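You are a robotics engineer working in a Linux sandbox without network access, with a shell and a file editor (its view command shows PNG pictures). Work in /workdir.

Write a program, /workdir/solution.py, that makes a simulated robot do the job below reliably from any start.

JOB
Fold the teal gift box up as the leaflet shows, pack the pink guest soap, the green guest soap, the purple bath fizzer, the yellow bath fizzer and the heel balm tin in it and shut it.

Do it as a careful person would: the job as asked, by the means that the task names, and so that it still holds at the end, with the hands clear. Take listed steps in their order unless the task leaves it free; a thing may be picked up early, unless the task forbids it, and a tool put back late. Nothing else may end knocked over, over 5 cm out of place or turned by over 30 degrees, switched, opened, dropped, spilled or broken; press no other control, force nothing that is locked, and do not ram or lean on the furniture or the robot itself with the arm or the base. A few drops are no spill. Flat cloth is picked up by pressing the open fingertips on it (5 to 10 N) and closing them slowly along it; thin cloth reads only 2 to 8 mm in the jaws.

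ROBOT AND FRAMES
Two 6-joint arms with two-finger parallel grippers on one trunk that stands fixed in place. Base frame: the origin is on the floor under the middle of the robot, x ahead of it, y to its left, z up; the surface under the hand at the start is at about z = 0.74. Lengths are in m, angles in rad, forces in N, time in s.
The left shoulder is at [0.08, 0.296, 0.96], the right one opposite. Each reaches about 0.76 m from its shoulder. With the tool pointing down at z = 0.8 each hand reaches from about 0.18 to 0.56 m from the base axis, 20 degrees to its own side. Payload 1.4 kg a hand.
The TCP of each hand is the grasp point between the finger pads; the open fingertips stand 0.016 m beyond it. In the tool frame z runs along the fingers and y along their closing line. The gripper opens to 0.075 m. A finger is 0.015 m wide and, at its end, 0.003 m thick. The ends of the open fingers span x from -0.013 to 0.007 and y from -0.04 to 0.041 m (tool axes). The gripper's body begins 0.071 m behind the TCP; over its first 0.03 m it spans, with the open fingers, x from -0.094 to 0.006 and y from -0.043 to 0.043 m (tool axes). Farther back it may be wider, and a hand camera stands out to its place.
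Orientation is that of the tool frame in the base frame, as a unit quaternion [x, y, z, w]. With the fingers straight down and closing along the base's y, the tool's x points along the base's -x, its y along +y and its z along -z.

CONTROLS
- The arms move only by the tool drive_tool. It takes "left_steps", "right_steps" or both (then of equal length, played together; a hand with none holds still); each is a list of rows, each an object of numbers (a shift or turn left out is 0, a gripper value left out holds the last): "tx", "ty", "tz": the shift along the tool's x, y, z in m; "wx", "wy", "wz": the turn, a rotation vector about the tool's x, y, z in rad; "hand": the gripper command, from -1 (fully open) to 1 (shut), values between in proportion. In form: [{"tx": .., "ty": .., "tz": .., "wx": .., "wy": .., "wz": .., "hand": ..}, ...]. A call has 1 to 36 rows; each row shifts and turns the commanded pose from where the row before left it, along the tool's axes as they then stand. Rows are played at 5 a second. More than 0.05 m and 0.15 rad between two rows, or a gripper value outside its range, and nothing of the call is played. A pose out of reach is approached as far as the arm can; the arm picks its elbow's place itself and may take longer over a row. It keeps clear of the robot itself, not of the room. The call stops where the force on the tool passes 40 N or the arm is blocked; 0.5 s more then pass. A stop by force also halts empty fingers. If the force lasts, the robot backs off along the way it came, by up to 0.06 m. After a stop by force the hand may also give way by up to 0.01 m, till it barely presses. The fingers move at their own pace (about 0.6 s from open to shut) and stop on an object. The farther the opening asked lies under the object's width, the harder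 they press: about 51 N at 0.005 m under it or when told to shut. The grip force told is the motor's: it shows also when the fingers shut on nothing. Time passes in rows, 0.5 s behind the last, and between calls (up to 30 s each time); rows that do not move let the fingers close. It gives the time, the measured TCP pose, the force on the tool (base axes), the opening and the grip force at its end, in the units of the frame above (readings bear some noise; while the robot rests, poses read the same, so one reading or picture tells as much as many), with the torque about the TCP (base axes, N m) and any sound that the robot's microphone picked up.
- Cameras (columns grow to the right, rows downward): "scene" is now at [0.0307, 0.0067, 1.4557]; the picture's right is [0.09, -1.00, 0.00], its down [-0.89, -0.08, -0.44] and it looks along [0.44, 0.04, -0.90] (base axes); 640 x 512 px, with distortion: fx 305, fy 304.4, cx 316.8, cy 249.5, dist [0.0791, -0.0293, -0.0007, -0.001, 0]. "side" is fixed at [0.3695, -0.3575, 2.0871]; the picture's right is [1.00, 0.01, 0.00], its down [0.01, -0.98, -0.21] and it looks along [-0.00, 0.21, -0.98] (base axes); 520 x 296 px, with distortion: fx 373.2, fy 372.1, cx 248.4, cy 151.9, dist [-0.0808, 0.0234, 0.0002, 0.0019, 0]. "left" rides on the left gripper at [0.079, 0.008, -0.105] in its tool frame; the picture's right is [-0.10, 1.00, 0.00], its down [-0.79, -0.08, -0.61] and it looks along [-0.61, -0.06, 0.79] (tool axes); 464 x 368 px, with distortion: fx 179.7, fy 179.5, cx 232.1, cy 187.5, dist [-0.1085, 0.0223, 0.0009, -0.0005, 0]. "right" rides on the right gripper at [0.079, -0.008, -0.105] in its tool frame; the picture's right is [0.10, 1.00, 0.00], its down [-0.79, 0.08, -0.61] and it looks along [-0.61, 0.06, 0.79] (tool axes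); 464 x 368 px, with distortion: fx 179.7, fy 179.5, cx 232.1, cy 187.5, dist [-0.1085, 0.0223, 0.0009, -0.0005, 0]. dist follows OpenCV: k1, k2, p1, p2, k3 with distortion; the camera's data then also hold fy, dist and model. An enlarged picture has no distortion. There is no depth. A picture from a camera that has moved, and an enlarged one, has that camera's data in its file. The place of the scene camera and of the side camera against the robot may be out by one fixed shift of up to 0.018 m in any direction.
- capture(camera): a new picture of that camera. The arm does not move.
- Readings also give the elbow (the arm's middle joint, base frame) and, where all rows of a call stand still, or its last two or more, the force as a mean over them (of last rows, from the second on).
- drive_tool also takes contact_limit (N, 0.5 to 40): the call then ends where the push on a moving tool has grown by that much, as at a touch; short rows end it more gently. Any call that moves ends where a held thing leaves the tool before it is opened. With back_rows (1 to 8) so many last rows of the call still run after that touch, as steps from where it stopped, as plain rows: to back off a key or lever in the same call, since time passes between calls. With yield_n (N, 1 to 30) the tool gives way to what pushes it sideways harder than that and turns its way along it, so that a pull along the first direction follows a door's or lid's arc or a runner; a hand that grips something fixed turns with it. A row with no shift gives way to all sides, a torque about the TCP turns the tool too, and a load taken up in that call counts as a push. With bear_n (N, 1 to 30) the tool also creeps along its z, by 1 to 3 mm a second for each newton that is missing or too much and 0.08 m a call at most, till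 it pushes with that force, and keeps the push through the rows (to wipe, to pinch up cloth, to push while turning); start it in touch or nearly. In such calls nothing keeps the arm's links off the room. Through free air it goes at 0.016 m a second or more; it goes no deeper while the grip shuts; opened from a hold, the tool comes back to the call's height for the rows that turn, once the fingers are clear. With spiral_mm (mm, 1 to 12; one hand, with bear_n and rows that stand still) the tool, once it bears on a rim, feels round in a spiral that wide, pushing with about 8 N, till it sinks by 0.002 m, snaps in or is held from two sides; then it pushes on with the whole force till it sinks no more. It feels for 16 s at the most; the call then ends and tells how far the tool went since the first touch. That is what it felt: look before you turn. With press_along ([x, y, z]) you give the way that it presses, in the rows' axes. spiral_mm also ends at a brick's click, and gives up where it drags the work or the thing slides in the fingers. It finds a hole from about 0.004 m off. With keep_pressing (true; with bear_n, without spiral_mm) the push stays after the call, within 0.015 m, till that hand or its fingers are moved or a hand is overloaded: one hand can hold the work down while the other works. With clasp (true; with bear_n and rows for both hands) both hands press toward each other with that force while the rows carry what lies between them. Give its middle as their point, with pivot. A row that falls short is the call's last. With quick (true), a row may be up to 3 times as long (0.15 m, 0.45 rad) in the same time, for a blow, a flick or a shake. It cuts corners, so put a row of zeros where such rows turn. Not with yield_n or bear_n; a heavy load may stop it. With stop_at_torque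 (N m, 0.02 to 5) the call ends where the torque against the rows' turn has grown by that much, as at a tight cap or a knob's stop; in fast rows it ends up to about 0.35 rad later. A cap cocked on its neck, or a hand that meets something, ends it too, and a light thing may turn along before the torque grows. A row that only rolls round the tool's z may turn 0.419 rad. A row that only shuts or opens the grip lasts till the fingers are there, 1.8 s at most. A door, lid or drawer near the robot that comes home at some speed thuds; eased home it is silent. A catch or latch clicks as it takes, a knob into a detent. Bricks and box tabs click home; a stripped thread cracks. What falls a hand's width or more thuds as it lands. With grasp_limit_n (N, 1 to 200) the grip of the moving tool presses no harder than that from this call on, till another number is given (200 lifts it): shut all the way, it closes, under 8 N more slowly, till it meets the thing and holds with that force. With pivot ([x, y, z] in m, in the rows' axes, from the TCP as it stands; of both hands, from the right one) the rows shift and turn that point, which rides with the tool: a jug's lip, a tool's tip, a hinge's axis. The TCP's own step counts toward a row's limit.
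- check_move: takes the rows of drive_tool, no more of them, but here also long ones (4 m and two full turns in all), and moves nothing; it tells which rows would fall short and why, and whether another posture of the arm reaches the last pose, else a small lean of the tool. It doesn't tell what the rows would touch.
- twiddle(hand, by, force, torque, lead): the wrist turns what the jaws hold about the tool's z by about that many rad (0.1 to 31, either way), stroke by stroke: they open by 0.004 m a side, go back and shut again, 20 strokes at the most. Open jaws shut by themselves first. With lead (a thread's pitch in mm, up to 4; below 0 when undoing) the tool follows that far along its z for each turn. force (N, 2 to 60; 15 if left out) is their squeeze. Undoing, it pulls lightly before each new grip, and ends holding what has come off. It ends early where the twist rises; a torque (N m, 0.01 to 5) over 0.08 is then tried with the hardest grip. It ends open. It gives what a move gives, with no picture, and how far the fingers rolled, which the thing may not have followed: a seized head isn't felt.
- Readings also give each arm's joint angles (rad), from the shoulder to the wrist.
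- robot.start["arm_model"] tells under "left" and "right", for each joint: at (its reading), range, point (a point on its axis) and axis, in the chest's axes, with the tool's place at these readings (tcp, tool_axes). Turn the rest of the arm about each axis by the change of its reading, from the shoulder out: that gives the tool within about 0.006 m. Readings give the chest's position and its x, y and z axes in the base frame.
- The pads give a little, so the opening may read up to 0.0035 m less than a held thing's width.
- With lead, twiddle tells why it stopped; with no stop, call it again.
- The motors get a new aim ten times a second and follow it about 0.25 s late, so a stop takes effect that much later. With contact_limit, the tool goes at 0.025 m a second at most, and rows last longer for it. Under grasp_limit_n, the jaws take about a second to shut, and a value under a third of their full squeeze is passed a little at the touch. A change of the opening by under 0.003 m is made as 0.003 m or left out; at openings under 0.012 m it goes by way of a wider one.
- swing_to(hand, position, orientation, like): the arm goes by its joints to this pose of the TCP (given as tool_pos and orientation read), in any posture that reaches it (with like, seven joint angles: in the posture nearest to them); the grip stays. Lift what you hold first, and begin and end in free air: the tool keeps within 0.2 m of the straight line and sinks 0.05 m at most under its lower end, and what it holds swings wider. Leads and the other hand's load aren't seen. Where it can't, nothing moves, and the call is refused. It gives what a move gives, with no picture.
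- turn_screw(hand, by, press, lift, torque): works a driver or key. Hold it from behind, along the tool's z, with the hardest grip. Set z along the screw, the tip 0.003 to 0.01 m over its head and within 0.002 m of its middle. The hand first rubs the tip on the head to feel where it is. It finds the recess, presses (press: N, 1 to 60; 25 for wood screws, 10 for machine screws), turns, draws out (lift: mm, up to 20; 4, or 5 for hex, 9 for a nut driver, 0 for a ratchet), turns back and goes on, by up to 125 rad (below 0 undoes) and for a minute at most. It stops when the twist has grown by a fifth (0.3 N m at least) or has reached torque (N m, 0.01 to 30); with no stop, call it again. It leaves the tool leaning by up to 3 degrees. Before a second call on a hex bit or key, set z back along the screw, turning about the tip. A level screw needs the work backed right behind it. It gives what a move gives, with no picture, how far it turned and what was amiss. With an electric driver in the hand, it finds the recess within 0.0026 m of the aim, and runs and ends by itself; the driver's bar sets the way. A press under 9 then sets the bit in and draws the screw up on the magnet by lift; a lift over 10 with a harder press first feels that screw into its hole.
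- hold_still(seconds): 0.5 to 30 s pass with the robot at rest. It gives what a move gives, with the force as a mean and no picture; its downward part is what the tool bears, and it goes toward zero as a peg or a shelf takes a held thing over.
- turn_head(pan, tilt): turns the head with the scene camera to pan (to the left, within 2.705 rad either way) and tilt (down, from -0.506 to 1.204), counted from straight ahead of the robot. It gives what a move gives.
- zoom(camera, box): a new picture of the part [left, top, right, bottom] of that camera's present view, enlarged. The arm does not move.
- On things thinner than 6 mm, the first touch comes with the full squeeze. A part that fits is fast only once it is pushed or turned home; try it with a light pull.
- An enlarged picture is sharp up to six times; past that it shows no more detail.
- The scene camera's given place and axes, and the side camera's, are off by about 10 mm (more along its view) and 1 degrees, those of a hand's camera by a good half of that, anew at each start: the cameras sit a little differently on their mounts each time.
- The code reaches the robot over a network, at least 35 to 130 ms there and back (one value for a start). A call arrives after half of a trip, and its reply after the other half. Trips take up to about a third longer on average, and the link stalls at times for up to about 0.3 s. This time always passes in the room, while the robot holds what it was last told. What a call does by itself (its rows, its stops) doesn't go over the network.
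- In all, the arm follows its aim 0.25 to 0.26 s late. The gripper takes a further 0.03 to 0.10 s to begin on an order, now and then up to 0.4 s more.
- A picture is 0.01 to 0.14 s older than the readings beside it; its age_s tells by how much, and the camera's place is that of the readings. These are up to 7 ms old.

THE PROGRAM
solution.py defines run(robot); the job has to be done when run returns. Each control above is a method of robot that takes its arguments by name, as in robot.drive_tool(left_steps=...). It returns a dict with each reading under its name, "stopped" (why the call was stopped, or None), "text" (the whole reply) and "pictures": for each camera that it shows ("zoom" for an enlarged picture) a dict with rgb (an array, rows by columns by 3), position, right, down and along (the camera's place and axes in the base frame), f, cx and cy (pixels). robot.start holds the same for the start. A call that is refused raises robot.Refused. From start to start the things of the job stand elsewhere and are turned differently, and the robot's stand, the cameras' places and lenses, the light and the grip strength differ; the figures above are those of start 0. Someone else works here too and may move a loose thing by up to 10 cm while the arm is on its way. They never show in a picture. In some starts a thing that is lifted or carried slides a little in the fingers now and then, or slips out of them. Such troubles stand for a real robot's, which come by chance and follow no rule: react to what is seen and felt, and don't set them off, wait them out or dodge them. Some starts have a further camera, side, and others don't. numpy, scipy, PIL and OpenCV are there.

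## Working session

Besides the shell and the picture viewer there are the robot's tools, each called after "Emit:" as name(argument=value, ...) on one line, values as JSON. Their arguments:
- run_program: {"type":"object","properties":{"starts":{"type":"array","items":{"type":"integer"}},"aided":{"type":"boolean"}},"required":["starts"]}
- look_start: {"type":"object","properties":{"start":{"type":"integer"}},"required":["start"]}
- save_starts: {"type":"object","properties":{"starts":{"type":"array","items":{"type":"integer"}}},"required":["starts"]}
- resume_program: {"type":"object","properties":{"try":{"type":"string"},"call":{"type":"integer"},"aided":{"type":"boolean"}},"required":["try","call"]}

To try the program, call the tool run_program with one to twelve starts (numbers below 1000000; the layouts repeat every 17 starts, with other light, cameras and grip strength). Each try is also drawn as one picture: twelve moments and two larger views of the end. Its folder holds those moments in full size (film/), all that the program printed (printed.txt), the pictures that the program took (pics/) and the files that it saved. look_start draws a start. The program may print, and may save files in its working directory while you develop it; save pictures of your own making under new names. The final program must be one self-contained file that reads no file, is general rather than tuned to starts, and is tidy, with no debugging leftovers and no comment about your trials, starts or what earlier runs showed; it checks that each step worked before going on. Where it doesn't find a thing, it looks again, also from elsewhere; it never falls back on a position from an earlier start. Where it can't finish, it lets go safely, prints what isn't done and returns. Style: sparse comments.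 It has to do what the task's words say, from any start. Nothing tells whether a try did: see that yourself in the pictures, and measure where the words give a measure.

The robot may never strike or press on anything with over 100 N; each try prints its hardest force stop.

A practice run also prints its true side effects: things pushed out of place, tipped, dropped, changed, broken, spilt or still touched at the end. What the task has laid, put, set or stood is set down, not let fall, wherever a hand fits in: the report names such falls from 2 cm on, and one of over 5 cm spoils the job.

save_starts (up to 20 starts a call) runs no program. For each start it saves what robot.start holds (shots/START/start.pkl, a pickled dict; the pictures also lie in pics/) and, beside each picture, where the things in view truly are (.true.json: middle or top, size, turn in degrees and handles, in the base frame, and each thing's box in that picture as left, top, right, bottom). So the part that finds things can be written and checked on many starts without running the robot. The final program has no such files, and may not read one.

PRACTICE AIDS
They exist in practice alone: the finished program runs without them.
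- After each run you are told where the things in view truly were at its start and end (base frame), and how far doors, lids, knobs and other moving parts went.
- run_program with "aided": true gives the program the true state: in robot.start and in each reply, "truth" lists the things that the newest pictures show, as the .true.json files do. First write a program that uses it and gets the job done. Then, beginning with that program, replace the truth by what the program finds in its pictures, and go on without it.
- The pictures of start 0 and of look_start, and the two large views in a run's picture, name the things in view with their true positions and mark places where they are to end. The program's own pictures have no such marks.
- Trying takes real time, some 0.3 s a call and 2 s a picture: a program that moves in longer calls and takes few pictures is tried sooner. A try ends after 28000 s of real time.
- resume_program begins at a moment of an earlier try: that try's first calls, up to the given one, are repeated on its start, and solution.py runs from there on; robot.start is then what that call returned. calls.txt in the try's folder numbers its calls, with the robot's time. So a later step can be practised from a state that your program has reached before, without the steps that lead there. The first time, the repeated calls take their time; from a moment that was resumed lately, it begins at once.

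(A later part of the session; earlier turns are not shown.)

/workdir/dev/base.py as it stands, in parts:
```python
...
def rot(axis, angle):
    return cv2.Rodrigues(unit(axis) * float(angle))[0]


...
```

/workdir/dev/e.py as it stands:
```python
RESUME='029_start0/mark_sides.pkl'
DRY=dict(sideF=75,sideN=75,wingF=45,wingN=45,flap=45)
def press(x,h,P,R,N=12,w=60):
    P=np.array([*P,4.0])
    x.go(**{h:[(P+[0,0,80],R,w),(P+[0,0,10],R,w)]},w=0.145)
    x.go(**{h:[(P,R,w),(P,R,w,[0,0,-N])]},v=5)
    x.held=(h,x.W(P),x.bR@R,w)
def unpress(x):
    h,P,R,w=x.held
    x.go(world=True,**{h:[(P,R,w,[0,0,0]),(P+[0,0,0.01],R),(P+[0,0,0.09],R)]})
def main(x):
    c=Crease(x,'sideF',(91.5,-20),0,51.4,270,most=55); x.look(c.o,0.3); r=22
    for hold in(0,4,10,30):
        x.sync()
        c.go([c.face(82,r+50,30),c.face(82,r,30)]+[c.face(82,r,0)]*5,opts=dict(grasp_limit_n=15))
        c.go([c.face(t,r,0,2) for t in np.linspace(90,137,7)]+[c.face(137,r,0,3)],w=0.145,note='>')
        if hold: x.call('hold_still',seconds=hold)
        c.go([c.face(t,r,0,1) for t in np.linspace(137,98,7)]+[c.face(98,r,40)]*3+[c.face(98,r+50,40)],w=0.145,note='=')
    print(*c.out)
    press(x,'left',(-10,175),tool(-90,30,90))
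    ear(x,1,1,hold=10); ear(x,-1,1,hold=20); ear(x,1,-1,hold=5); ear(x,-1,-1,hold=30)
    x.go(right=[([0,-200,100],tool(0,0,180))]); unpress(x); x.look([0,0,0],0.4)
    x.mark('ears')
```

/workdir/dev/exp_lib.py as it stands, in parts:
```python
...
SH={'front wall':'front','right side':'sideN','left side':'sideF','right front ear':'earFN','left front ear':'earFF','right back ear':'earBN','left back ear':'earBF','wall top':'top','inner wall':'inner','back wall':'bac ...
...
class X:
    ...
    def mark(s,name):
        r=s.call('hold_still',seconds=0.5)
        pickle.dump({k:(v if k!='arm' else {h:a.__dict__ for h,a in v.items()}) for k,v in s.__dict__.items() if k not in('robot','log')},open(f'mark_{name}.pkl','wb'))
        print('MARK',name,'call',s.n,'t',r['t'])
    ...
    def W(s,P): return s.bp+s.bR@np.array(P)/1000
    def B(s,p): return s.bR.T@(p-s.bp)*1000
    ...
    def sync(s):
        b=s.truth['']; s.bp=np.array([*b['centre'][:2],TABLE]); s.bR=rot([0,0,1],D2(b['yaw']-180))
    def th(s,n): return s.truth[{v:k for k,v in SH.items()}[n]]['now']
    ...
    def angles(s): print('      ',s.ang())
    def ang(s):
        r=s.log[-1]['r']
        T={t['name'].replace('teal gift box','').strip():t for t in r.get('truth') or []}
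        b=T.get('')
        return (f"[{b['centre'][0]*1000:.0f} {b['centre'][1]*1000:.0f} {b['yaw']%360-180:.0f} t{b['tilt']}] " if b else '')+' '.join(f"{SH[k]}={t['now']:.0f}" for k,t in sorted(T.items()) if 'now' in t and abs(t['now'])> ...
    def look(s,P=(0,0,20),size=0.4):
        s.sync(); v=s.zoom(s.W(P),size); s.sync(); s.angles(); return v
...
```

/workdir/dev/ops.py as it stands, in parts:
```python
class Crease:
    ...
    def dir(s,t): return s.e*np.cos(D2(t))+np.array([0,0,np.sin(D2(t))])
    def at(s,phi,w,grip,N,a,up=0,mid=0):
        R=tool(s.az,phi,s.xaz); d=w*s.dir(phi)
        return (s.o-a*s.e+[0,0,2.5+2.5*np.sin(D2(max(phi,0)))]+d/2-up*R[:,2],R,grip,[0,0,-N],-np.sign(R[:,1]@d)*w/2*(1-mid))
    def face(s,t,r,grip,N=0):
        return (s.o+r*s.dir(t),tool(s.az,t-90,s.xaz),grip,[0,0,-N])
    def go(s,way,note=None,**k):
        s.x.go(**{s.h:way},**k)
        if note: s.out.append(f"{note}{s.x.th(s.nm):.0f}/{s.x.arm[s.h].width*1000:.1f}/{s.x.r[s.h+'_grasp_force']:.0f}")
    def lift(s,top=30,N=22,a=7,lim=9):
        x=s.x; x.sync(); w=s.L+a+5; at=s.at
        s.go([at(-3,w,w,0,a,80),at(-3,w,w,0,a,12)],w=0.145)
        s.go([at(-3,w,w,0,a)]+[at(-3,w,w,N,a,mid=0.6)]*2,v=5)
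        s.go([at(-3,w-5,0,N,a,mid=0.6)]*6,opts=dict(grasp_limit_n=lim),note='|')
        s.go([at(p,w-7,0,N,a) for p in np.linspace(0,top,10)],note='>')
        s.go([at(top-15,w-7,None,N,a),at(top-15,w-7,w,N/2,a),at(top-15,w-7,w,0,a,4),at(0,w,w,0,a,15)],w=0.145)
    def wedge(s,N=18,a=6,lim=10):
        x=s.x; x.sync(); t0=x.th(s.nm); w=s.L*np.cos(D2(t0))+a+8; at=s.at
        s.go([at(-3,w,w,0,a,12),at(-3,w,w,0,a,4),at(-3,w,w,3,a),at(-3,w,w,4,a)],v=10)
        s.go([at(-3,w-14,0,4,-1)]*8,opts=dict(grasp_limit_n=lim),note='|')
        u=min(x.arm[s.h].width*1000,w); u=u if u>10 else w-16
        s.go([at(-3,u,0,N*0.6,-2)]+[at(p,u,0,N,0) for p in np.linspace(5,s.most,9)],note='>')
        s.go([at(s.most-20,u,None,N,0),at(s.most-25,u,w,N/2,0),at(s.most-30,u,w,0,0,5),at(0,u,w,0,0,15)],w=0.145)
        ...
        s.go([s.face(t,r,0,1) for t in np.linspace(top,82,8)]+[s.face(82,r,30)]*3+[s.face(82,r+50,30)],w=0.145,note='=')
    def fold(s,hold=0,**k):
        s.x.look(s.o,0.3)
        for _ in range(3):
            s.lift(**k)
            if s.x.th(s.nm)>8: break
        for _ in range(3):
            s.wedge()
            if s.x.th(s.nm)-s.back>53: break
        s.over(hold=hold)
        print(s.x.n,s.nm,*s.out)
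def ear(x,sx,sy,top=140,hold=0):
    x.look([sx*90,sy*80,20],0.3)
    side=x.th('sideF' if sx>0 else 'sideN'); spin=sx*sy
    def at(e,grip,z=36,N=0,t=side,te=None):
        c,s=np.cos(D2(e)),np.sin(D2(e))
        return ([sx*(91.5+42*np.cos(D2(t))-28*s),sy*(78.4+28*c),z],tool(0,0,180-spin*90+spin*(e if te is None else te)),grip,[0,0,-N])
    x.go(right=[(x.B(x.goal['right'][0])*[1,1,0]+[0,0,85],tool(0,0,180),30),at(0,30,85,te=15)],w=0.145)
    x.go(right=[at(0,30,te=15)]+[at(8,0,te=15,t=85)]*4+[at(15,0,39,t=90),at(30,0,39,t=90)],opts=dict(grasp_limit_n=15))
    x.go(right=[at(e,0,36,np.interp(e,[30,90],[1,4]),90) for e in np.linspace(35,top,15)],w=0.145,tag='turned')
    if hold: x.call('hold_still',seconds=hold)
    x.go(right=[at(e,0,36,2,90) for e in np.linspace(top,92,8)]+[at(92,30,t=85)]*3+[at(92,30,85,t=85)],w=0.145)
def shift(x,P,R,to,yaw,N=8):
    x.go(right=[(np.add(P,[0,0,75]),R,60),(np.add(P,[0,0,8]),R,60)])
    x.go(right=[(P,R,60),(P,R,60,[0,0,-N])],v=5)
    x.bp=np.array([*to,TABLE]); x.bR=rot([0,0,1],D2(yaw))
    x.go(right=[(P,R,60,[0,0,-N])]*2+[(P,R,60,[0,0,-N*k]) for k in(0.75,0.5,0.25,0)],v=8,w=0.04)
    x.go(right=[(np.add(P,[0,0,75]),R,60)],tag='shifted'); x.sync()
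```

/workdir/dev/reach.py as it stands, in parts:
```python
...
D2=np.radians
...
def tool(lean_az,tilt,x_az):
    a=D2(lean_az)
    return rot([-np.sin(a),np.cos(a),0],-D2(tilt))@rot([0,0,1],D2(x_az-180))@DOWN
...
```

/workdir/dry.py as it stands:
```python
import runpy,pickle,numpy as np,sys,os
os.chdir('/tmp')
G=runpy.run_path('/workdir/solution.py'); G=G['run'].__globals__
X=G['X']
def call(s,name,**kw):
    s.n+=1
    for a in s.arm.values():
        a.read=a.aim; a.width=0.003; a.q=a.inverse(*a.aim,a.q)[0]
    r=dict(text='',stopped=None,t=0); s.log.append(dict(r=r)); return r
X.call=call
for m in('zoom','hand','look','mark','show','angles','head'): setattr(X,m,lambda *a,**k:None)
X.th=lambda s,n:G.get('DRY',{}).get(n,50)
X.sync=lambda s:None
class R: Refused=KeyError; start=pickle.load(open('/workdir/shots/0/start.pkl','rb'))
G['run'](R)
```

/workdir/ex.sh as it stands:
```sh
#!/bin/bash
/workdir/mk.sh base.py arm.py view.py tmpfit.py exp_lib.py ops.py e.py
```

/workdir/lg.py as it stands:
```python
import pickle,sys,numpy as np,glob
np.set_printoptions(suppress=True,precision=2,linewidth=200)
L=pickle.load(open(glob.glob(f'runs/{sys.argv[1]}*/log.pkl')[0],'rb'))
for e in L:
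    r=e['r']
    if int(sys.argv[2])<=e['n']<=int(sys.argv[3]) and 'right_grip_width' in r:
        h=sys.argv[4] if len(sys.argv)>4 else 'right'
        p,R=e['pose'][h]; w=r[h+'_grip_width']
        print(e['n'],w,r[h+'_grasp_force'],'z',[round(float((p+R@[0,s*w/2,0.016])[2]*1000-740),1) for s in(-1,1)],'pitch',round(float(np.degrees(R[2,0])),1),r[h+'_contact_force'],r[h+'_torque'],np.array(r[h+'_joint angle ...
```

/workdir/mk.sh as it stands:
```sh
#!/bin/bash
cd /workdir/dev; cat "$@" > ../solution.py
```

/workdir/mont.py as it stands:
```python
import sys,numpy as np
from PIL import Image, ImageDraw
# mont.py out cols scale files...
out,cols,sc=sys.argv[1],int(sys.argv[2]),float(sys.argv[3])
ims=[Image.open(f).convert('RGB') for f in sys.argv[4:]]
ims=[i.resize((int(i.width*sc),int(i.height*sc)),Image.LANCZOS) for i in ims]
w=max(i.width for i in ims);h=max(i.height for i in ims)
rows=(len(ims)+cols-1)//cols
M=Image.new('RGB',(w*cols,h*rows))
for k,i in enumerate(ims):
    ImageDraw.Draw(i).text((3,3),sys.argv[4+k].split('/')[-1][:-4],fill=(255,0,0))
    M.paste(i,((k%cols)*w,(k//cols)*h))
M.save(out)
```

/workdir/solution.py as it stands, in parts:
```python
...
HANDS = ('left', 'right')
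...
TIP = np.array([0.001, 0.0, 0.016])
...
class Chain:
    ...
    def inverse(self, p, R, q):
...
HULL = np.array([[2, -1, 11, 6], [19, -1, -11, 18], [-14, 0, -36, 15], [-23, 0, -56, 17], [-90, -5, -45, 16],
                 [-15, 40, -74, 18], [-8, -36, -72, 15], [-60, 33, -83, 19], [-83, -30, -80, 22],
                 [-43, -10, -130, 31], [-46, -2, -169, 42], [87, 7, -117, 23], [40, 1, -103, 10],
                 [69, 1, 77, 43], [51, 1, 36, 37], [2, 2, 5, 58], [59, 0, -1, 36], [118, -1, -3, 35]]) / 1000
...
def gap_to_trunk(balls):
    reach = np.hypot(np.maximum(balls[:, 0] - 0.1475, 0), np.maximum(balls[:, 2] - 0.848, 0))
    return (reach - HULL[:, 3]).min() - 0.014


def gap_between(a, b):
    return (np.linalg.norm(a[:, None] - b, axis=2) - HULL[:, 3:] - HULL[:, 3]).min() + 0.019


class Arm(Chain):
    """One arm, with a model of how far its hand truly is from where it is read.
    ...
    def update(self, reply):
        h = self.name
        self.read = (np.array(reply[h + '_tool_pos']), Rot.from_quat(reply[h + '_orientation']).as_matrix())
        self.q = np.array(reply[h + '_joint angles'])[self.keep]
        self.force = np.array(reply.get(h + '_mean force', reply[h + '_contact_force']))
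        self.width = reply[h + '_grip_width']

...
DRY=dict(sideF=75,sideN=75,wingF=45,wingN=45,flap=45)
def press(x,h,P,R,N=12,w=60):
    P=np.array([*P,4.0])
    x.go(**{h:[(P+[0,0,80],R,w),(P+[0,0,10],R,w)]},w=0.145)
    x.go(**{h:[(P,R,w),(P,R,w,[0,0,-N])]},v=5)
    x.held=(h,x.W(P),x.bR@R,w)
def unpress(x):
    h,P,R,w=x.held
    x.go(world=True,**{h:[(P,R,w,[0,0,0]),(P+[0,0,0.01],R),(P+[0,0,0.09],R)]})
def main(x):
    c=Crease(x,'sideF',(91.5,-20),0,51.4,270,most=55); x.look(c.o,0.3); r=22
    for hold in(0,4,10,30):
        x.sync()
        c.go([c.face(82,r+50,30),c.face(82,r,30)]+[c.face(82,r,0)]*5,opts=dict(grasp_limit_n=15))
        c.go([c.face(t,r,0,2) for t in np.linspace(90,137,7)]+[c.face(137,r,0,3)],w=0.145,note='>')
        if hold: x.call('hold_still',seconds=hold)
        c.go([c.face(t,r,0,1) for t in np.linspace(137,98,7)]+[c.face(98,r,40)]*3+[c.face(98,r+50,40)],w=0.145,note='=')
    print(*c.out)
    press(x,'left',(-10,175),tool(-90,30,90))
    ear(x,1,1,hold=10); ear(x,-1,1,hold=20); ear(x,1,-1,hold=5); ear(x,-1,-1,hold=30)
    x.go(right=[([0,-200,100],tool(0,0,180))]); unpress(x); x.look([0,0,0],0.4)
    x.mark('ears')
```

```bash
cd /workdir; cat dev/reach.py; cat > /tmp/hs.py <<'E'
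import runpy,pickle,numpy as np,itertools
G=runpy.run_path('/workdir/solution.py'); globals().update(G['run'].__globals__)
st=pickle.load(open('/workdir/shots/0/start.pkl','rb'))
A={h:Arm(h,st) for h in HANDS}
bp=np.array([0.40,-0.20,0.74])
def hull(h,P,R):
    a=A[h]; p=bp+np.array(P)/1000-R@TIP
    best=None
    for j6 in(0,1.5,-1.5):
        q,m=a.inverse(p,R,np.r_[np.arctan2(p[1]-a.shoulder[1],p[0]-0.06),0.8,1.5,0.7,1.57,j6])
        if m<1e-3: return a.hull(q)
def earpath(sx,sy):
    spin=sx*sy
    return [hull('right',[sx*(95-28*np.sin(D2(e))),sy*(78.4+28*np.cos(D2(e))),z],tool(0,0,180-spin*90+spin*e)) for e in(15,45,75,105,140) for z in(36,85)]
for nm,path in dict(FF=earpath(1,1),FN=earpath(-1,1),both=earpath(1,1)+earpath(-1,1)).items():
    res=[]
    for X_,Y_,az,t,xa in itertools.product((-60,0,60),(175,),(-120,-90,-60,-30),(20,35,50),(0,45,90,135,180,225)):
        H=hull('left',[X_,Y_,4],tool(az,t,xa))
        if H is None or gap_to_trunk(H)<0.01: continue
        res.append((round(1000*min(gap_between(H,b) for b in path)),round(1000*((H[1:,2]-HULL[1:,3]).min()-0.74)),X_,Y_,az,t,xa))
    res=[r for r in res if r[1]>3]
    print(nm,sorted(res)[::-1][:10])
E
python /tmp/hs.py
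```

```text
import pickle
exec(open('/workdir/dev/base.py').read()+open('/workdir/dev/arm.py').read())
D2=np.radians
np.set_printoptions(suppress=True,linewidth=200,precision=3)
def tool(lean_az,tilt,x_az):
    a=D2(lean_az)
    return rot([-np.sin(a),np.cos(a),0],-D2(tilt))@rot([0,0,1],D2(x_az-180))@DOWN
st=pickle.load(open('/workdir/shots/0/start.pkl','rb'))
arm={h:Arm(h,st) for h in HANDS}
def ok(h,P,R):
    a=arm[h]; q0=a.q.copy(); q0[0]=np.arctan2(*(np.array(P)-a.shoulder)[[1,0]])*(1 if h=='right' else -1); q0[5]=0; q0[1]=0.8; q0[2]=1.2;q0[3]=1
    q,m=a.inverse(P-R@TIP,R,q0)
    return '.' if m>1e-3 else 'T' if gap_to_trunk(a.hull(q))<0.003 else '#'
if __name__=='__main__':
    a=arm['right']; print(a.lo,a.hi); print(a.points); print(a.axes)
    xs=np.arange(0.2,0.72,0.02)
    for z in (0.003,0.06,0.11):
      for xaz in (270,180):
        print('z',z,'xaz',xaz,' x=.20 .. .70 (y=-0.2), marks at .3 .4 .5 .6')
        for t in (-70,-60,-50,-40,-25,0,25,40,50,60):
            s=''.join(ok('right',np.array([x,-0.2,TABLE+z]),tool(0,t,xaz)) for x in xs)
            s2=''.join(ok('right',np.array([x,-0.1,TABLE+z]),tool(90,t,xaz)) for x in xs)
            s3=''.join(ok('right',np.array([x,-0.45,TABLE+z]),tool(90,t,xaz)) for x in xs)
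            f=lambda s:' '.join(s[i:i+5] for i in range(0,25,5))
            print(f'{t:4d} radial',f(s),' lateral y=-.1',f(s2),' y=-.45',f(s3))
        if z>0.01: break
FF [(110, 8, -60, 175, -60, 50, 225), (94, 10, -60, 175, -30, 35, 45), (79, 5, -60, 175, -60, 35, 45), (78, 5, 0, 175, -30, 50, 45), (77, 8, 0, 175, -60, 50, 225), (69, 4, 60, 175, -90, 50, 180), (67, 11, -60, 175, -60, 35, 225), (66, 8, 60, 175, -60, 50, 225), (65, 6, -60, 175, -30, 35, 225), (65, 4, 0, 175, -90, 50, 180)]
FN [(78, 4, 60, 175, -90, 50, 180), (56, 9, 60, 175, -90, 35, 180), (47, 4, 0, 175, -90, 50, 180), (43, 14, 0, 175, -120, 35, 180), (26, 9, 0, 175, -90, 35, 180), (24, 12, 60, 175, -90, 20, 180), (20, 8, -60, 175, -60, 50, 225), (20, 4, -60, 175, -90, 50, 180), (18, 6, 0, 175, -120, 35, 135), (17, 8, 0, 175, -60, 50, 225)]
both [(69, 4, 60, 175, -90, 50, 180), (47, 4, 0, 175, -90, 50, 180), (45, 9, 60, 175, -90, 35, 180), (26, 9, 0, 175, -90, 35, 180), (24, 14, 0, 175, -120, 35, 180), (20, 8, -60, 175, -60, 50, 225), (20, 4, -60, 175, -90, 50, 180), (17, 8, 0, 175, -60, 50, 225), (12, 12, 60, 175, -90, 20, 180), (10, 14, -60, 175, -120, 35, 180)]
```

```bash
cd /workdir; sed -i "s/press(x,'left',(-10,175),tool(-90,30,90))/press(x,'left',(30,170),tool(-90,45,180),w=0)/" dev/e.py; ./ex.sh; python dry.py
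```

```text
>75/3.0/0 =75/3.0/0 >75/3.0/0 =75/3.0/0 >75/3.0/0 =75/3.0/0 >75/3.0/0 =75/3.0/0
```

Emit:
resume_program(try="029_start0", call=83, aided=true)

```text
start 0: the program ran to its end; ended at 408 s after 46 calls; force stops 0; side effects: none; picture: runs/030_start0/film.png
truly, at the start (base frame, m): teal gift box middle [0.372, -0.137, 0.741], turned 171.0 degrees; pink guest soap middle [0.31, 0.22, 0.753], turned -87.0 degrees; teal gift box inside top [0.372, -0.139, 0.743], turned 171.0 degrees; green guest soap middle [0.392, 0.138, 0.753], turned -87.0 degrees; purple bath fizzer middle [0.31, 0.138, 0.753], turned -90.0 degrees; yellow bath fizzer middle [0.392, 0.22, 0.753], turned -90.0 degrees; heel balm tin middle [0.472, 0.18, 0.753], turned -90.0 degrees; teal gift box front wall middle [0.389, -0.031, 0.741], turned to -0.0 degrees (shut 90.0, open 0.0); teal gift box right side middle [0.256, -0.118, 0.741], turned to 0.0 degrees (shut 90.0, open 0.0); teal gift box right front ear middle [0.273, -0.012, 0.741], turned to -0.0 degrees (shut 90.0, open 0.0); teal gift box wall top middle [0.393, -0.003, 0.741], turned to -0.0 degrees (shut 90.0, open 0.0); teal gift box inner wall middle [0.398, 0.026, 0.741], turned to -0.0 degrees (shut 90.0, open 0.0); teal gift box back wall middle [0.355, -0.243, 0.741], turned to -0.0 degrees (shut 90.0, open 0.0); teal gift box right back ear middle [0.239, -0.224, 0.741], turned to 0.0 degrees (shut 90.0, open 0.0); teal gift box left side middle [0.488, -0.156, 0.741], turned to 0.0 degrees (shut 90.0, open 0.0); teal gift box left front ear middle [0.504, -0.049, 0.741], turned to -0.0 degrees (shut 90.0, open 0.0)
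truly, at the end (base frame, m): teal gift box middle [0.395, -0.205, 0.742], turned -178.0 degrees; pink guest soap middle [0.31, 0.22, 0.753], turned -87.0 degrees; teal gift box inside top [0.396, -0.207, 0.743], turned -178.0 degrees; green guest soap middle [0.392, 0.138, 0.753], turned -87.0 degrees; purple bath fizzer middle [0.31, 0.138, 0.753], turned -90.0 degrees; yellow bath fizzer middle [0.392, 0.22, 0.753], turned -90.0 degrees; heel balm tin middle [0.472, 0.18, 0.753], turned -90.0 degrees; teal gift box inner wall middle [0.388, -0.041, 0.742], turned to 0.1 degrees (shut 90.0, open 0.0); teal gift box lid middle [0.404, -0.414, 0.741], turned to 0.0 degrees (shut 90.0, open 0.0); teal gift box wall top middle [0.39, -0.069, 0.742], turned to -0.1 degrees (shut 90.0, open 0.0); teal gift box left front ear middle [0.459, -0.116, 0.771], turned to 73.9 degrees (shut 90.0, open 0.0); teal gift box front wall middle [0.391, -0.098, 0.742], turned to -0.0 degrees (shut 90.0, open 0.0); teal gift box back wall middle [0.4, -0.312, 0.741], turned to 0.0 degrees (shut 90.0, open 0.0); teal gift box left lid wing middle [0.511, -0.413, 0.742], turned to 0.1 degrees (shut 90.0, open 0.0); teal gift box left back ear middle [0.467, -0.289, 0.771], turned to 72.9 degrees (shut 90.0, open 0.0); teal gift box lid flap middle [0.409, -0.511, 0.742], turned to 0.0 degrees (shut 90.0, open 0.0)
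truly, parts that move: teal gift box front wall turns from 90 (shut) to 0 (open) degrees: -0 at the start, -2.3 to 0.5 on the way, -0 at the end; teal gift box right side turns from 90 (shut) to 0 (open) degrees: 0 at the start, 0 to 135.8 on the way, 81.2 at the end; teal gift box right front ear turns from 90 (shut) to 0 (open) degrees: -0 at the start, -1.9 to 138.9 on the way, 82.8 at the end; teal gift box wall top turns from 90 (shut) to 0 (open) degrees: -0 at the start, -0.1 to 0.5 on the way, -0.1 at the end; teal gift box inner wall turns from 90 (shut) to 0 (open) degrees: -0 at the start, -0 to 1.3 on the way, 0.1 at the end; teal gift box back wall turns from 90 (shut) to 0 (open) degrees: -0 at the start, -1.3 to 0.6 on the way, 0 at the end; teal gift box right back ear turns from 90 (shut) to 0 (open) degrees: 0 at the start, -1.9 to 140 on the way, 83.6 at the end; teal gift box left side turns from 90 (shut) to 0 (open) degrees: 0 at the start, 0 to 136.8 on the way, 81.4 at the end
       [394 -199 -4 t0] sideF=68 earBN=-1 earFN=-1 sideN=81
>136/2.5/18 =74/39.6/0 >136/2.5/18 =80/39.6/0 >136/2.5/18 =81/39.6/0 >136/2.5/18 =81/39.6/0
       [384 -197 -3 t0] earBF=-1 earFF=-1 sideF=81 earFN=-1 sideN=80
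#105 turned r 78,62,35 e=4,5,-1 F=3,1,3 w=3.2/18 [403 -207 5 t0] earBF=-1 earFF=124 sideF=90 earFN=-1 sideN=80 
       [403 -207 5 t0] earBF=-1 earFF=74 sideF=81 earFN=-1 sideN=80
#111 turned r -74,55,37 e=-0,-2,1 F=2,-1,5 w=2.5/15 [402 -207 5 t0] earFF=74 sideF=81 earBN=-1 earFN=139 sideN=90 
       [402 -207 5 t0] earFF=74 sideF=81 earBN=-1 earFN=83 sideN=81
#117 turned r 68,-66,35 e=-6,-9,-1 F=3,-2,5 w=5.1/17 [397 -205 3 t1] back=1 front=-2 inner=1 earBF=124 earFF=74 sideF=83 earFN=83 
       [396 -205 3 t0] earBF=73 earFF=74 sideF=81 earFN=83
#123 turned r -74,-56,36 e=-0,1,-0 F=3,0,4 w=2.8/14 [396 -205 2 t0] earBF=73 earFF=74 earBN=140 earFN=83 sideN=90 
       [395 -205 2 t0] earBF=73 earFF=74
MARK ears call 129 t 408.2
```

```bash
cd /workdir
python - <<'E'
s=open('/workdir/dev/ops.py').read()
s=s.replace("for p in np.linspace(0,top,10)],note='>')","for p in [*np.linspace(0,top,10)]+[top]*8],note='>')")
s=s.replace("for p in np.linspace(5,s.most,9)],note='>')","for p in [*np.linspace(5,s.most,9)]+[s.most]*8],note='>')")
s=s.replace("-s.back>53","-s.back>47").replace("def fold(s,hold=0","def fold(s,hold=5").replace("top=140,hold=0","top=140,hold=5")
s=s.replace("spin=sx*sy","spin=sx*sy; r=42 if sx>0 else 28").replace("-28*s),sy*(78.4+28*c)","-r*s),sy*(78.4+r*c)")
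s=s.replace("(91.5+42*np.cos(D2(t))","(91.5+42*np.cos(D2(t))")
s+='''
def press(x,h,P,R,N=12,w=60):
    P=np.array([*P,4.0])
    x.go(**{h:[(P+[0,0,80],R,w),(P+[0,0,10],R,w)]},w=0.145)
    x.go(**{h:[(P,R,w),(P,R,w,[0,0,-N])]},v=5)
    x.held=(h,x.W(P),x.bR@R,w)
def unpress(x):
    h,P,R,w=x.held
    x.go(world=True,**{h:[(P,R,w,[0,0,0]),(P+[0,0,0.01],R),(P+[0,0,0.09],R)]})
def yz(t): return np.array([0,np.cos(D2(t)),np.sin(D2(t))])
def front_up(x,X0=-15,pitch=25):
    T=lambda lean:rot([1,0,0],-D2(lean))@tool(0,pitch,180)
    def pt(f,t,i,r,n=0): return np.array([X0,81.6,1.5])+50.8*yz(f)+7*yz(f+t)+r*yz(f+t+i)+n*yz(f+t+i+90)
    x.look([0,100,20],0.35)
    press(x,'right',(-10,-30),tool(90,20,180),15,0)
    P=np.array([X0,178,6])+14*yz(135)
    x.go(left=[(P+[0,30,80],T(45),28),(P+[0,22,6],T(45),28),(P+[0,16,0],T(45),28)],w=0.145)
    x.go(left=[(P,T(45),28)]+[(pt(0,12,33,34),T(45),0)]*6,v=8,opts=dict(grasp_limit_n=15),tag='pinch')
    x.go(left=[(pt(92*k,12*(1-k),33*(1-k),34),T(45-47*k),0) for k in [*np.linspace(0,1,14)]+[1]*20],tag='up')
    k=0.62
    x.go(left=[(pt(92*k,4,33*(1-k),34),T(45-47*k),0) for k in np.linspace(1,k,5)]+[(pt(92*k,4,33*(1-k),34),T(45-47*k),40)]*3+[(pt(92*k,4,33*(1-k),75),T(45-47*k),40)],tag='rel')
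def roll_over(x,X0=-15,pitch=25,r=27):
    T=lambda lean:rot([1,0,0],-D2(lean))@tool(0,pitch,180)
    def pt(f,t,i,r,n=0): return np.array([X0,81.6,1.5])+50.8*yz(f)+7*yz(f+t)+r*yz(f+t+i)+n*yz(f+t+i+90)
    def A(P,lean,w,g=None): return (P+(w/2+1.5)*yz(-lean),T(lean),w if g is None else g)
    x.sync(); a0=np.array([x.th(n) for n in('front','top','inner')])
    x.go(left=[A(pt(*a0,70,-25),35,40),A(pt(*a0,r,-20),42,40),A(pt(*a0,r,-3),42,40)],w=0.145,tag='touch')
    keys=np.array([[*a0,42,40],[78,20,32,38,40],[90,45,48,25,40],[90,72,62,8,32],[90,82,70,0,26]])
    for a,b in zip(keys,keys[1:]):
        x.go(left=[A(pt(*k[:3],r,-3),*k[3:]) for k in np.linspace(a,b,6)[1:]],tag='roll')
    x.go(left=[A(np.array([X0,70,24]),0,14,0)]*6,opts=dict(grasp_limit_n=25),tag='squeeze')
    x.look([0,80,20],0.3)
    x.go(left=[A(np.array([X0,70,24]),0,14,34)]*3,tag='open')
'''
open('/workdir/dev/ops.py','w').write(s)
E
cat > dev/e.py <<'E'
RESUME='028_start0/mark_a.pkl'
DRY=dict(sideF=45,sideN=45,wingF=45,wingN=45,flap=45,front=54,top=5,inner=21)
def main(x):
    c=Crease(x,'inner',(0,139.4),90,50.7,180); x.look(c.o,0.3); c.lift(a=4.5); print(*c.out); x.angles()
    x.go(right=[([0,120,70],tool(0,0,200))])
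    Crease(x,'sideF',(91.5,-20),0,51.4,270,most=55).fold()
    Crease(x,'sideN',(-91.5,-40),180,51.4,270,most=48,back=-12).fold()
    DRY.update(sideF=81,sideN=81)
    if min(x.th('sideF'),x.th('sideN'))<60: return
    ear(x,1,1); ear(x,-1,1); ear(x,1,-1); ear(x,-1,-1)
    x.mark('ears')
    front_up(x); x.mark('up'); roll_over(x); x.mark('roll')
E
./ex.sh; python dry.py
```

```text
|21/3.0/0 >21/3.0/0
61 sideF |45/3.0/0 >45/3.0/0 |45/3.0/0 >45/3.0/0 |f45/3.0/0 >45/3.0/0 =45/3.0/0
75 sideN |45/3.0/0 >45/3.0/0 |45/3.0/0 >45/3.0/0 |f45/3.0/0 >45/3.0/0 =45/3.0/0
```

Emit:
resume_program(try="028_start0", call=41, aided=true)

```text
start 0: the program ran to its end; ended at 323 s after 93 calls; force stops 0; side effects: gift box is still touched; gift box inner is still touched; picture: runs/031_start0/film.png
truly, at the start (base frame, m): teal gift box middle [0.372, -0.137, 0.741], turned 171.0 degrees; pink guest soap middle [0.31, 0.22, 0.753], turned -87.0 degrees; teal gift box inside top [0.372, -0.139, 0.743], turned 171.0 degrees; green guest soap middle [0.392, 0.138, 0.753], turned -87.0 degrees; purple bath fizzer middle [0.31, 0.138, 0.753], turned -90.0 degrees; yellow bath fizzer middle [0.392, 0.22, 0.753], turned -90.0 degrees; heel balm tin middle [0.472, 0.18, 0.753], turned -90.0 degrees; teal gift box front wall middle [0.389, -0.031, 0.741], turned to -0.0 degrees (shut 90.0, open 0.0); teal gift box right side middle [0.256, -0.118, 0.741], turned to 0.0 degrees (shut 90.0, open 0.0); teal gift box right front ear middle [0.273, -0.012, 0.741], turned to -0.0 degrees (shut 90.0, open 0.0); teal gift box wall top middle [0.393, -0.003, 0.741], turned to -0.0 degrees (shut 90.0, open 0.0); teal gift box inner wall middle [0.398, 0.026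, 0.741], turned to -0.0 degrees (shut 90.0, open 0.0); teal gift box back wall middle [0.355, -0.243, 0.741], turned to -0.0 degrees (shut 90.0, open 0.0); teal gift box right back ear middle [0.239, -0.224, 0.741], turned to 0.0 degrees (shut 90.0, open 0.0); teal gift box left side middle [0.488, -0.156, 0.741], turned to 0.0 degrees (shut 90.0, open 0.0); teal gift box left front ear middle [0.504, -0.049, 0.741], turned to -0.0 degrees (shut 90.0, open 0.0)
truly, at the end (base frame, m): teal gift box middle [0.417, -0.192, 0.741], turned 176.0 degrees; pink guest soap middle [0.31, 0.22, 0.753], turned -87.0 degrees; teal gift box inside top [0.417, -0.194, 0.743], turned 176.0 degrees; green guest soap middle [0.392, 0.138, 0.753], turned -87.0 degrees; purple bath fizzer middle [0.31, 0.138, 0.753], turned -90.0 degrees; yellow bath fizzer middle [0.392, 0.22, 0.753], turned -90.0 degrees; heel balm tin middle [0.472, 0.18, 0.753], turned -90.0 degrees; teal gift box wall top middle [0.422, -0.131, 0.791], turned to 49.0 degrees (shut 90.0, open 0.0); teal gift box inner wall middle [0.42, -0.159, 0.792], turned to 20.4 degrees (shut 90.0, open 0.0); teal gift box front wall middle [0.423, -0.119, 0.766], turned to 109.6 degrees (shut 90.0, open 0.0); teal gift box back wall middle [0.409, -0.299, 0.741], turned to 0.0 degrees (shut 90.0, open 0.0); teal gift box right front ear middle [0.33, -0.133, 0.771], turned to 151.7 degrees (shut 90.0, open 0.0); teal gift box right back ear middle [0.332, -0.271, 0.777], turned to 75.2 degrees (shut 90.0, open 0.0); teal gift box right side middle [0.314, -0.184, 0.764], turned to 61.9 degrees (shut 90.0, open 0.0); teal gift box left back ear middle [0.49, -0.284, 0.777], turned to 73.0 degrees (shut 90.0, open 0.0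); teal gift box left front ear middle [0.512, -0.147, 0.771], turned to 151.7 degrees (shut 90.0, open 0.0)
truly, parts that move: teal gift box front wall turns from 90 (shut) to 0 (open) degrees: -0 at the start, -0.1 to 109.6 on the way, 109.6 at the end; teal gift box right side turns from 90 (shut) to 0 (open) degrees: 0 at the start, 0 to 135.3 on the way, 61.9 at the end; teal gift box right front ear turns from 90 (shut) to 0 (open) degrees: -0 at the start, -1.2 to 151.7 on the way, 151.7 at the end; teal gift box wall top turns from 90 (shut) to 0 (open) degrees: -0 at the start, -0 to 49 on the way, 49 at the end; teal gift box inner wall turns from 90 (shut) to 0 (open) degrees: -0 at the start, -0 to 23.9 on the way, 20.4 at the end; teal gift box back wall turns from 90 (shut) to 0 (open) degrees: -0 at the start, -0.3 to -0 on the way, 0 at the end; teal gift box right back ear turns from 90 (shut) to 0 (open) degrees: 0 at the start, -1.2 to 129.8 on the way, 75.2 at the end; teal gift box left side turns from 90 (shut) to 0 (open) degrees: 0 at the start, 0 to 136.6 on the way, 64.3 at the end
.0/0 |11/43.0/9 >62/42.1/11 |31/41.2/7 >85/37.5/9 |f76/2.5/17 >135/2.5/18 =79/29.7/0
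       [398 -205 -9 t0] sideF=79 earBN=-1 earFN=-1 sideN=79
#96 turned r 61,48,36 e=-3,2,-0 F=2,2,4 w=2.5/16 [407 -222 2 t0] inner=8 earBF=-1 earFF=129 sideF=90 earFN=-1 sideN=78 
       [407 -222 2 t0] inner=8 earBF=-1 earFF=75 sideF=80 earFN=-1 sideN=78
#102 turned r -70,56,40 e=4,-1,4 F=1,-1,5 w=2.3/17 [406 -225 -1 t0] front=1 inner=8 earFF=75 sideF=79 earBN=-1 earFN=136 sideN=90 
       [406 -225 -1 t0] front=1 inner=8 earFF=75 sideF=79 earBN=-1 earFN=79 sideN=79
#108 turned r 61,-50,35 e=-4,-4,-1 F=-4,-0,5 w=2.8/18 [421 -207 -14 t0] earBF=126 earFF=74 sideF=90 earBN=-1 sideN=78 
       [424 -208 -14 t0] earBF=73 earFF=74 sideF=80 earBN=-1 sideN=78
#114 turned r -70,-57,39 e=4,-0,3 F=3,2,5 w=2.5/16 [418 -192 -4 t0] earBF=73 sideF=80 earBN=130 earFN=79 sideN=89 
MARK ears call 117 t 288.4
       [417 -192 -4 t0] earBF=73 sideF=80 earBN=75 earFN=79 sideN=79
#122 pinch l -16,168,23 e=-1,5,-4 F=1,2,-0 w=5.3/9 [417 -192 -4 t0] inner=24 earBF=73 sideF=80 earBN=75 earFN=79 sideN=79 top=12 
#123 up l -18,94,93 e=-3,15,-0 F=-2,4,-0 w=2.5/17 [417 -192 -4 t0] front=75 inner=15 earBF=73 sideF=74 earBN=75 earFN=85 sideN=76 top=5 
#124 rel l -15,134,118 e=0,0,-4 F=-0,-1,-1 w=39.6/0 [417 -192 -4 t0] front=40 inner=11 earBF=73 sideF=74 earBN=75 earFN=79 sideN=76 top=1 
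MARK up call 125 t 309.4
#126 touch l -17,162,41 e=-2,1,-3 F=-2,3,1 w=39.6/0 [417 -192 -4 t0] front=42 inner=11 earBF=73 sideF=74 earBN=75 earFN=79 sideN=76 top=1 
#127 roll l -17,100,65 e=-2,7,-2 F=-2,3,2 w=39.3/0 [417 -192 -4 t0] front=90 inner=11 earBF=73 earFF=90 earBN=75 earFN=90 sideN=75 top=3 
#128 roll l -17,77,62 e=-2,8,12 F=-8,9,6 w=39.3/0 [417 -192 -4 t0] front=103 inner=23 earBF=73 earFF=139 earBN=75 earFN=149 sideN=72 top=17 
#129 roll l -17,69,59 e=-2,-2,23 F=-6,6,6 w=32.9/0 [417 -192 -4 t0] front=106 inner=24 earBF=73 earFF=145 earBN=75 earFN=149 sideN=68 top=41 
#130 roll l -15,66,60 e=0,-8,29 F=-2,1,7 w=26.9/0 [417 -192 -4 t0] front=107 inner=22 earBF=73 sideF=64 earBN=75 earFN=147 sideN=64 top=43 
#131 squeeze l -14,54,60 e=1,-25,36 F=-2,-1,8 w=0.0/40 [417 -192 -4 t0] front=108 inner=20 earBF=73 earFF=147 earBN=75 earFN=147 sideN=63 top=46 
       [417 -192 -4 t0] front=108 inner=20 earBF=73 earFF=147 earBN=75 earFN=147 sideN=63 top=46
#133 open l -12,62,57 e=3,-16,33 F=-2,0,7 w=34.0/0 [417 -192 -4 t0] front=110 inner=20 earBF=73 earFF=152 earBN=75 earFN=152 sideN=62 top=49 
MARK roll call 134 t 322.6
```

```bash
cd /workdir
head -7 runs/031_start0/printed.txt; python - <<'E'
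import pickle
L=pickle.load(open('/workdir/runs/031_start0/log.pkl','rb'))
for e in L:
    if 93<=e['n']<=116:
        T={t['name'].replace('teal gift box','').strip():t for t in e['r'].get('truth') or []}
        b=T['']; print(e['n'],b['centre'],round(b['yaw']%360-180),[round(t['now']) for k,t in sorted(T.items()) if 'ear' in k],end=' | ')
E
python lg.py 031 43 47; python mont.py pics/m.png 2 1 runs/031_start0/pics/*zoom.png >/dev/null; ls runs/031_start0/pics/*.png | tail -3
```

```text
       [408 -196 -8 t0] 
|0/51.5/12 >24/50.6/8
       [408 -197 -8 t0] inner=8
       [408 -197 -8 t0] inner=8
63 sideF |0/58.2/11 >38/55.2/6 |20/41.9/6 >80/39.1/11 |f78/2.5/16 >136/2.5/17 =80/29.7/0
       [405 -199 -6 t0] inner=8 earBF=-1 earFF=-1 sideF=80
92 sideN |0/56.8/6 >5/8.0/0 |4/56.4/8 >5/5.7/0 |4/56.4/5 >9/20.0/0 |11/43.0/9 >62/42.1/11 |31/41.2/7 >85/37.5/9 |f76/2.5/17 >135/2.5/18 =79/29.7/0
93 [0.398, -0.205, 0.742] -9 [-1, -1] | 94 [0.398, -0.205, 0.742] -9 [-1, -1, -1] | 95 [0.399, -0.209, 0.743] -5 [25, -1] | 96 [0.407, -0.222, 0.741] 2 [-1, 129, -1] | 97 [0.407, -0.222, 0.741] 2 [-1, 129, -1] | 98 [0.407, -0.222, 0.742] 2 [-1, 75, -1] | 99 [0.407, -0.222, 0.742] 2 [-1, 75, -1] | 100 [0.407, -0.222, 0.742] 2 [75, -1, -1] | 101 [0.406, -0.225, 0.742] -1 [75, -1, 26] | 102 [0.406, -0.225, 0.742] -1 [75, -1, 136] | 103 [0.406, -0.225, 0.742] -1 [75, -1, 136] | 104 [0.406, -0.225, 0.742] -1 [75, -1, 79] | 105 [0.406, -0.225, 0.742] -1 [75, -1, 79] | 106 [0.406, -0.225, 0.742] -1 [-1, 75, -1] | 107 [0.421, -0.209, 0.742] -13 [17, 74, -1] | 108 [0.421, -0.207, 0.741] -14 [126, 74, -1] | 109 [0.421, -0.207, 0.741] -14 [126, 74, -1] | 110 [0.424, -0.208, 0.742] -14 [73, 74, -1] | 111 [0.424, -0.208, 0.742] -14 [73, 74, -1] | 112 [0.424, -0.208, 0.742] -14 [73, -1, 79] | 113 [0.421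, -0.195, 0.742] -6 [73, 21, 79] | 114 [0.418, -0.192, 0.741] -4 [73, 130, 79] | 115 [0.417, -0.192, 0.741] -4 [73, 130, 79] | 116 [0.417, -0.192, 0.742] -4 [73, 75, 79] | 43 0.0605 0.0 z [20.0, 17.1] pitch -0.3 [1.0, 0.9, 0.8] [-0.01, 0.05, 0.02] [0.61 1.04 0.   1.07 0.98 1.62 0.73]
44 0.0603 0.0 z [0.9, -2.0] pitch 0.3 [-1.2, -1.1, 18.4] [0.05, 0.02, 0.07] [0.61 1.08 0.   1.09 0.94 1.61 0.73]
45 0.0515 12.5 z [1.0, -1.7] pitch -0.1 [3.3, 2.0, 19.8] [-0.5, 0.21, 0.04] [0.6  1.06 0.   1.12 0.93 1.62 0.72]
46 0.0506 7.5 z [1.2, 26.1] pitch 0.0 [1.8, 0.8, 20.9] [-0.54, 0.16, 0.09] [0.41 0.78 0.   1.73 0.27 1.15 0.6 ]
47 0.0598 0.0 z [20.8, 21.5] pitch -0.5 [-3.8, -3.3, 1.4] [0.07, -0.02, 0.06] [0.58 0.98 0.   1.18 0.9  1.58 0.71]
runs/031_start0/pics/146_zoom.png
runs/031_start0/pics/154_zoom.png
runs/031_start0/pics/169_zoom.png
```

```bash
cd /workdir
python - <<'E'
s=open('/workdir/dev/ops.py').read()
s=s.replace("def at(s,phi,w,grip,N,a,up=0,mid=0):","def at(s,phi,w,grip,N,a,up=0,mid=0,F=0):").replace("R,grip,[0,0,-N],-np.sign","R,grip,[0,0,-N]-F*s.e,-np.sign")
s=s.replace("top=30,N=22,a=7,lim=9","top=30,N=22,a=7,lim=11")
s=s.replace("[at(-3,w-5,0,N,a,mid=0.6)]*6","[at(-3,w-5,0,N,a,mid=0.6)]*4+[at(-3,w-5,0,N,a,mid=0.6,F=6)]*3")
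s=s.replace("[at(p,w-7,0,N,a) for p in [*np.linspace(0,top,10)]+[top]*8]","[at(p,w-7,0,N,a,F=6) for p in [*np.linspace(-1,top,16)]+[top]*6]")
s=s[:s.index('def ear(')]+'''def ear(x,sx,sy,top=140,hold=5):
    x.look([sx*90,sy*80,20],0.3)
    side=x.th('sideF' if sx>0 else 'sideN'); spin=sx*sy; r=40 if sx>0 else 30
    def at(e,grip,z=36,N=0,t=side,te=None):
        c,s=np.cos(D2(e)),np.sin(D2(e))
        return ([sx*(91.5+42*np.cos(D2(t))-r*s),sy*(78.4+r*c),z],tool(0,0,180-spin*90+spin*(e if te is None else te)),grip,[0,0,-N])
    x.go(right=[(x.B(x.goal['right'][0])*[1,1,0]+[0,0,85],tool(0,0,180),30),at(0,30,85,te=12)],w=0.145)
    x.go(right=[at(0,30,te=12)]+[at(6,0,te=12,t=85)]*4+[at(14,0,38,t=90)]*2,opts=dict(grasp_limit_n=15))
    x.go(right=[at(e,0,36,np.interp(e,[15,45],[2,8]),90) for e in np.linspace(18,top,17)],w=0.145)
    if hold: x.call('hold_still',seconds=hold)
    x.go(right=[at(e,0,36,np.interp(e,[85,130],[0,8]),90) for e in np.linspace(top,85,8)]+[at(85,30,t=85)]*3+[at(85,30,85,t=85)],w=0.145)
'''+s[s.index('def shift('):s.index('def front_up(')]+'''def front_over(x):
    c=Crease(x,'inner',(-10,137),90,50.7,180,back=-3); c.o[2]=4; x.look(c.o,0.3); r=28
    t0=x.th('inner')+x.th('top'); R=tool(90,-3,180); w=24*np.cos(D2(t0))+3
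    P=c.o+[0,2,-2]+(r-6)*c.dir(t0)+(w/2+1)*c.dir(0)
    c.go([(P+[0,0,70],R,w+20),(P+[0,0,12],R,w+20),(P,R,w+20),(P,R,w+20)],v=20,w=0.145)
    c.go([(P,R,0)]+[c.face(87,r-6,0,2)]*7,v=6,opts=dict(grasp_limit_n=20),tag='pinch')
    c.go([c.face(t,r-4,0,6) for t in [*np.linspace(90,138,8)]+[138]*18],w=0.145,tag='over')
    o=c.o.copy()
    def up(f,t,g,N,rr=r-4):
        c.o=o+54*(yz(f)-yz(0)); return c.face(t,rr,g,N)
    c.go([up(f,138,0,2) for f in [*np.linspace(0,32,6)]+[32]*15],tag='up')
    c.go([up(f,t,0,1) for f,t in np.linspace([32,138],[16,95],7)]+[up(16,95,30,0)]*3+[up(16,95,30,0,80)],tag='rel')
def roll_over(x,X0=-15,pitch=25):
    T=lambda lean:rot([1,0,0],-D2(lean))@tool(0,pitch,180)
    o=np.array([X0,81.6,1.5])
    def Bf(P,lean,w,F=(0,0,0),g=None): return (np.array(P)-w/2*yz(-lean),T(lean),w if g is None else g,F,w/2)
    x.look([0,100,20],0.35)
    press(x,'right',(-10,-40),tool(90,25,180),15,0)
    x.go(left=[Bf([X0,175,90],45,75),Bf([X0,160,16],45,75),Bf([X0,152,6],45,75)],w=0.145)
    x.go(left=[Bf([X0,128,6],45,75)],v=8,tag='under')
    for fs in([20,30,40,50],[56,62,68,74],[78,82,86,88]):
        x.go(left=[Bf(o+min(46,52-f/5)*yz(f)-1.5*yz(f+90),45,75,f/14*yz(f+90)) for f in fs],tag='raise')
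    x.mark('up')
    for lean,w,z,N in((30,60,42,0),(18,50,40,2),(8,44,34,4),(0,36,26,4)):
        x.go(left=[Bf([X0,84,z],lean,w,[0,-5+N,-N])],v=5,w=0.06,tag='roll')
    x.go(left=[Bf([X0,84,20],0,w) for w in(30,24,18,12)],tag='close')
    x.go(left=[Bf([X0,84,18],0,10,g=0)]*6,opts=dict(grasp_limit_n=25),tag='squeeze')
    x.look([0,80,20],0.3)
    x.go(left=[Bf([X0,95,18],0,32)]*3,tag='open')
'''
open('/workdir/dev/ops.py','w').write(s)
E
cat > dev/e.py <<'E'
RESUME='028_start0/mark_a.pkl'
DRY=dict(sideF=45,sideN=45,wingF=45,wingN=45,flap=45,front=54,top=5,inner=40)
def main(x):
    c=Crease(x,'inner',(0,139.4),90,50.7,180,most=55); x.look(c.o,0.3); c.lift(a=3); c.wedge(); print(*c.out)
    x.go(right=[([0,120,80],tool(0,0,200))])
    Crease(x,'sideF',(91.5,-20),0,51.4,270,most=55).fold()
    Crease(x,'sideN',(-91.5,-40),180,51.4,270,most=48,back=-12).fold()
    DRY.update(sideF=81,sideN=81)
    if min(x.th('sideF'),x.th('sideN'))<60: return
    ear(x,1,1); ear(x,-1,1); ear(x,1,-1); ear(x,-1,-1)
    x.mark('ears')
    Crease(x,'flap',(0,-285.5),-90,45.5,180,most=55).fold()
    Crease(x,'wingF',(87.3,-225),0,42.9,270,most=55).fold()
    Crease(x,'wingN',(-87.3,-225),180,42.9,270,most=48,back=-12).fold()
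    x.mark('wings')
    x.go(right=[([0,-200,100],tool(0,0,200))])
    front_over(x); x.mark('over'); roll_over(x); x.mark('roll')
E
python - <<'E'
s=open('/workdir/dev/exp_lib.py').read()
s=s.replace("""+' '.join(f"{SH[k]}={t['now']:.0f}" for k,t in sorted(T.items()) if 'now' in t and abs(t['now'])>0.5)""","""+s.changed(T)
    def changed(s,T):
        old=s.__dict__.setdefault('told',{}); new={SH[k]:t['now'] for k,t in sorted(T.items()) if 'now' in t and abs(t['now']-old.get(SH[k],0))>1.5}
        old.update(new); return ' '.join(f'{k}={v:.0f}' for k,v in new.items())""")
open('/workdir/dev/exp_lib.py','w').write(s)
E
./ex.sh; python dry.py | grep '!!'
```

```text
(no output)
```

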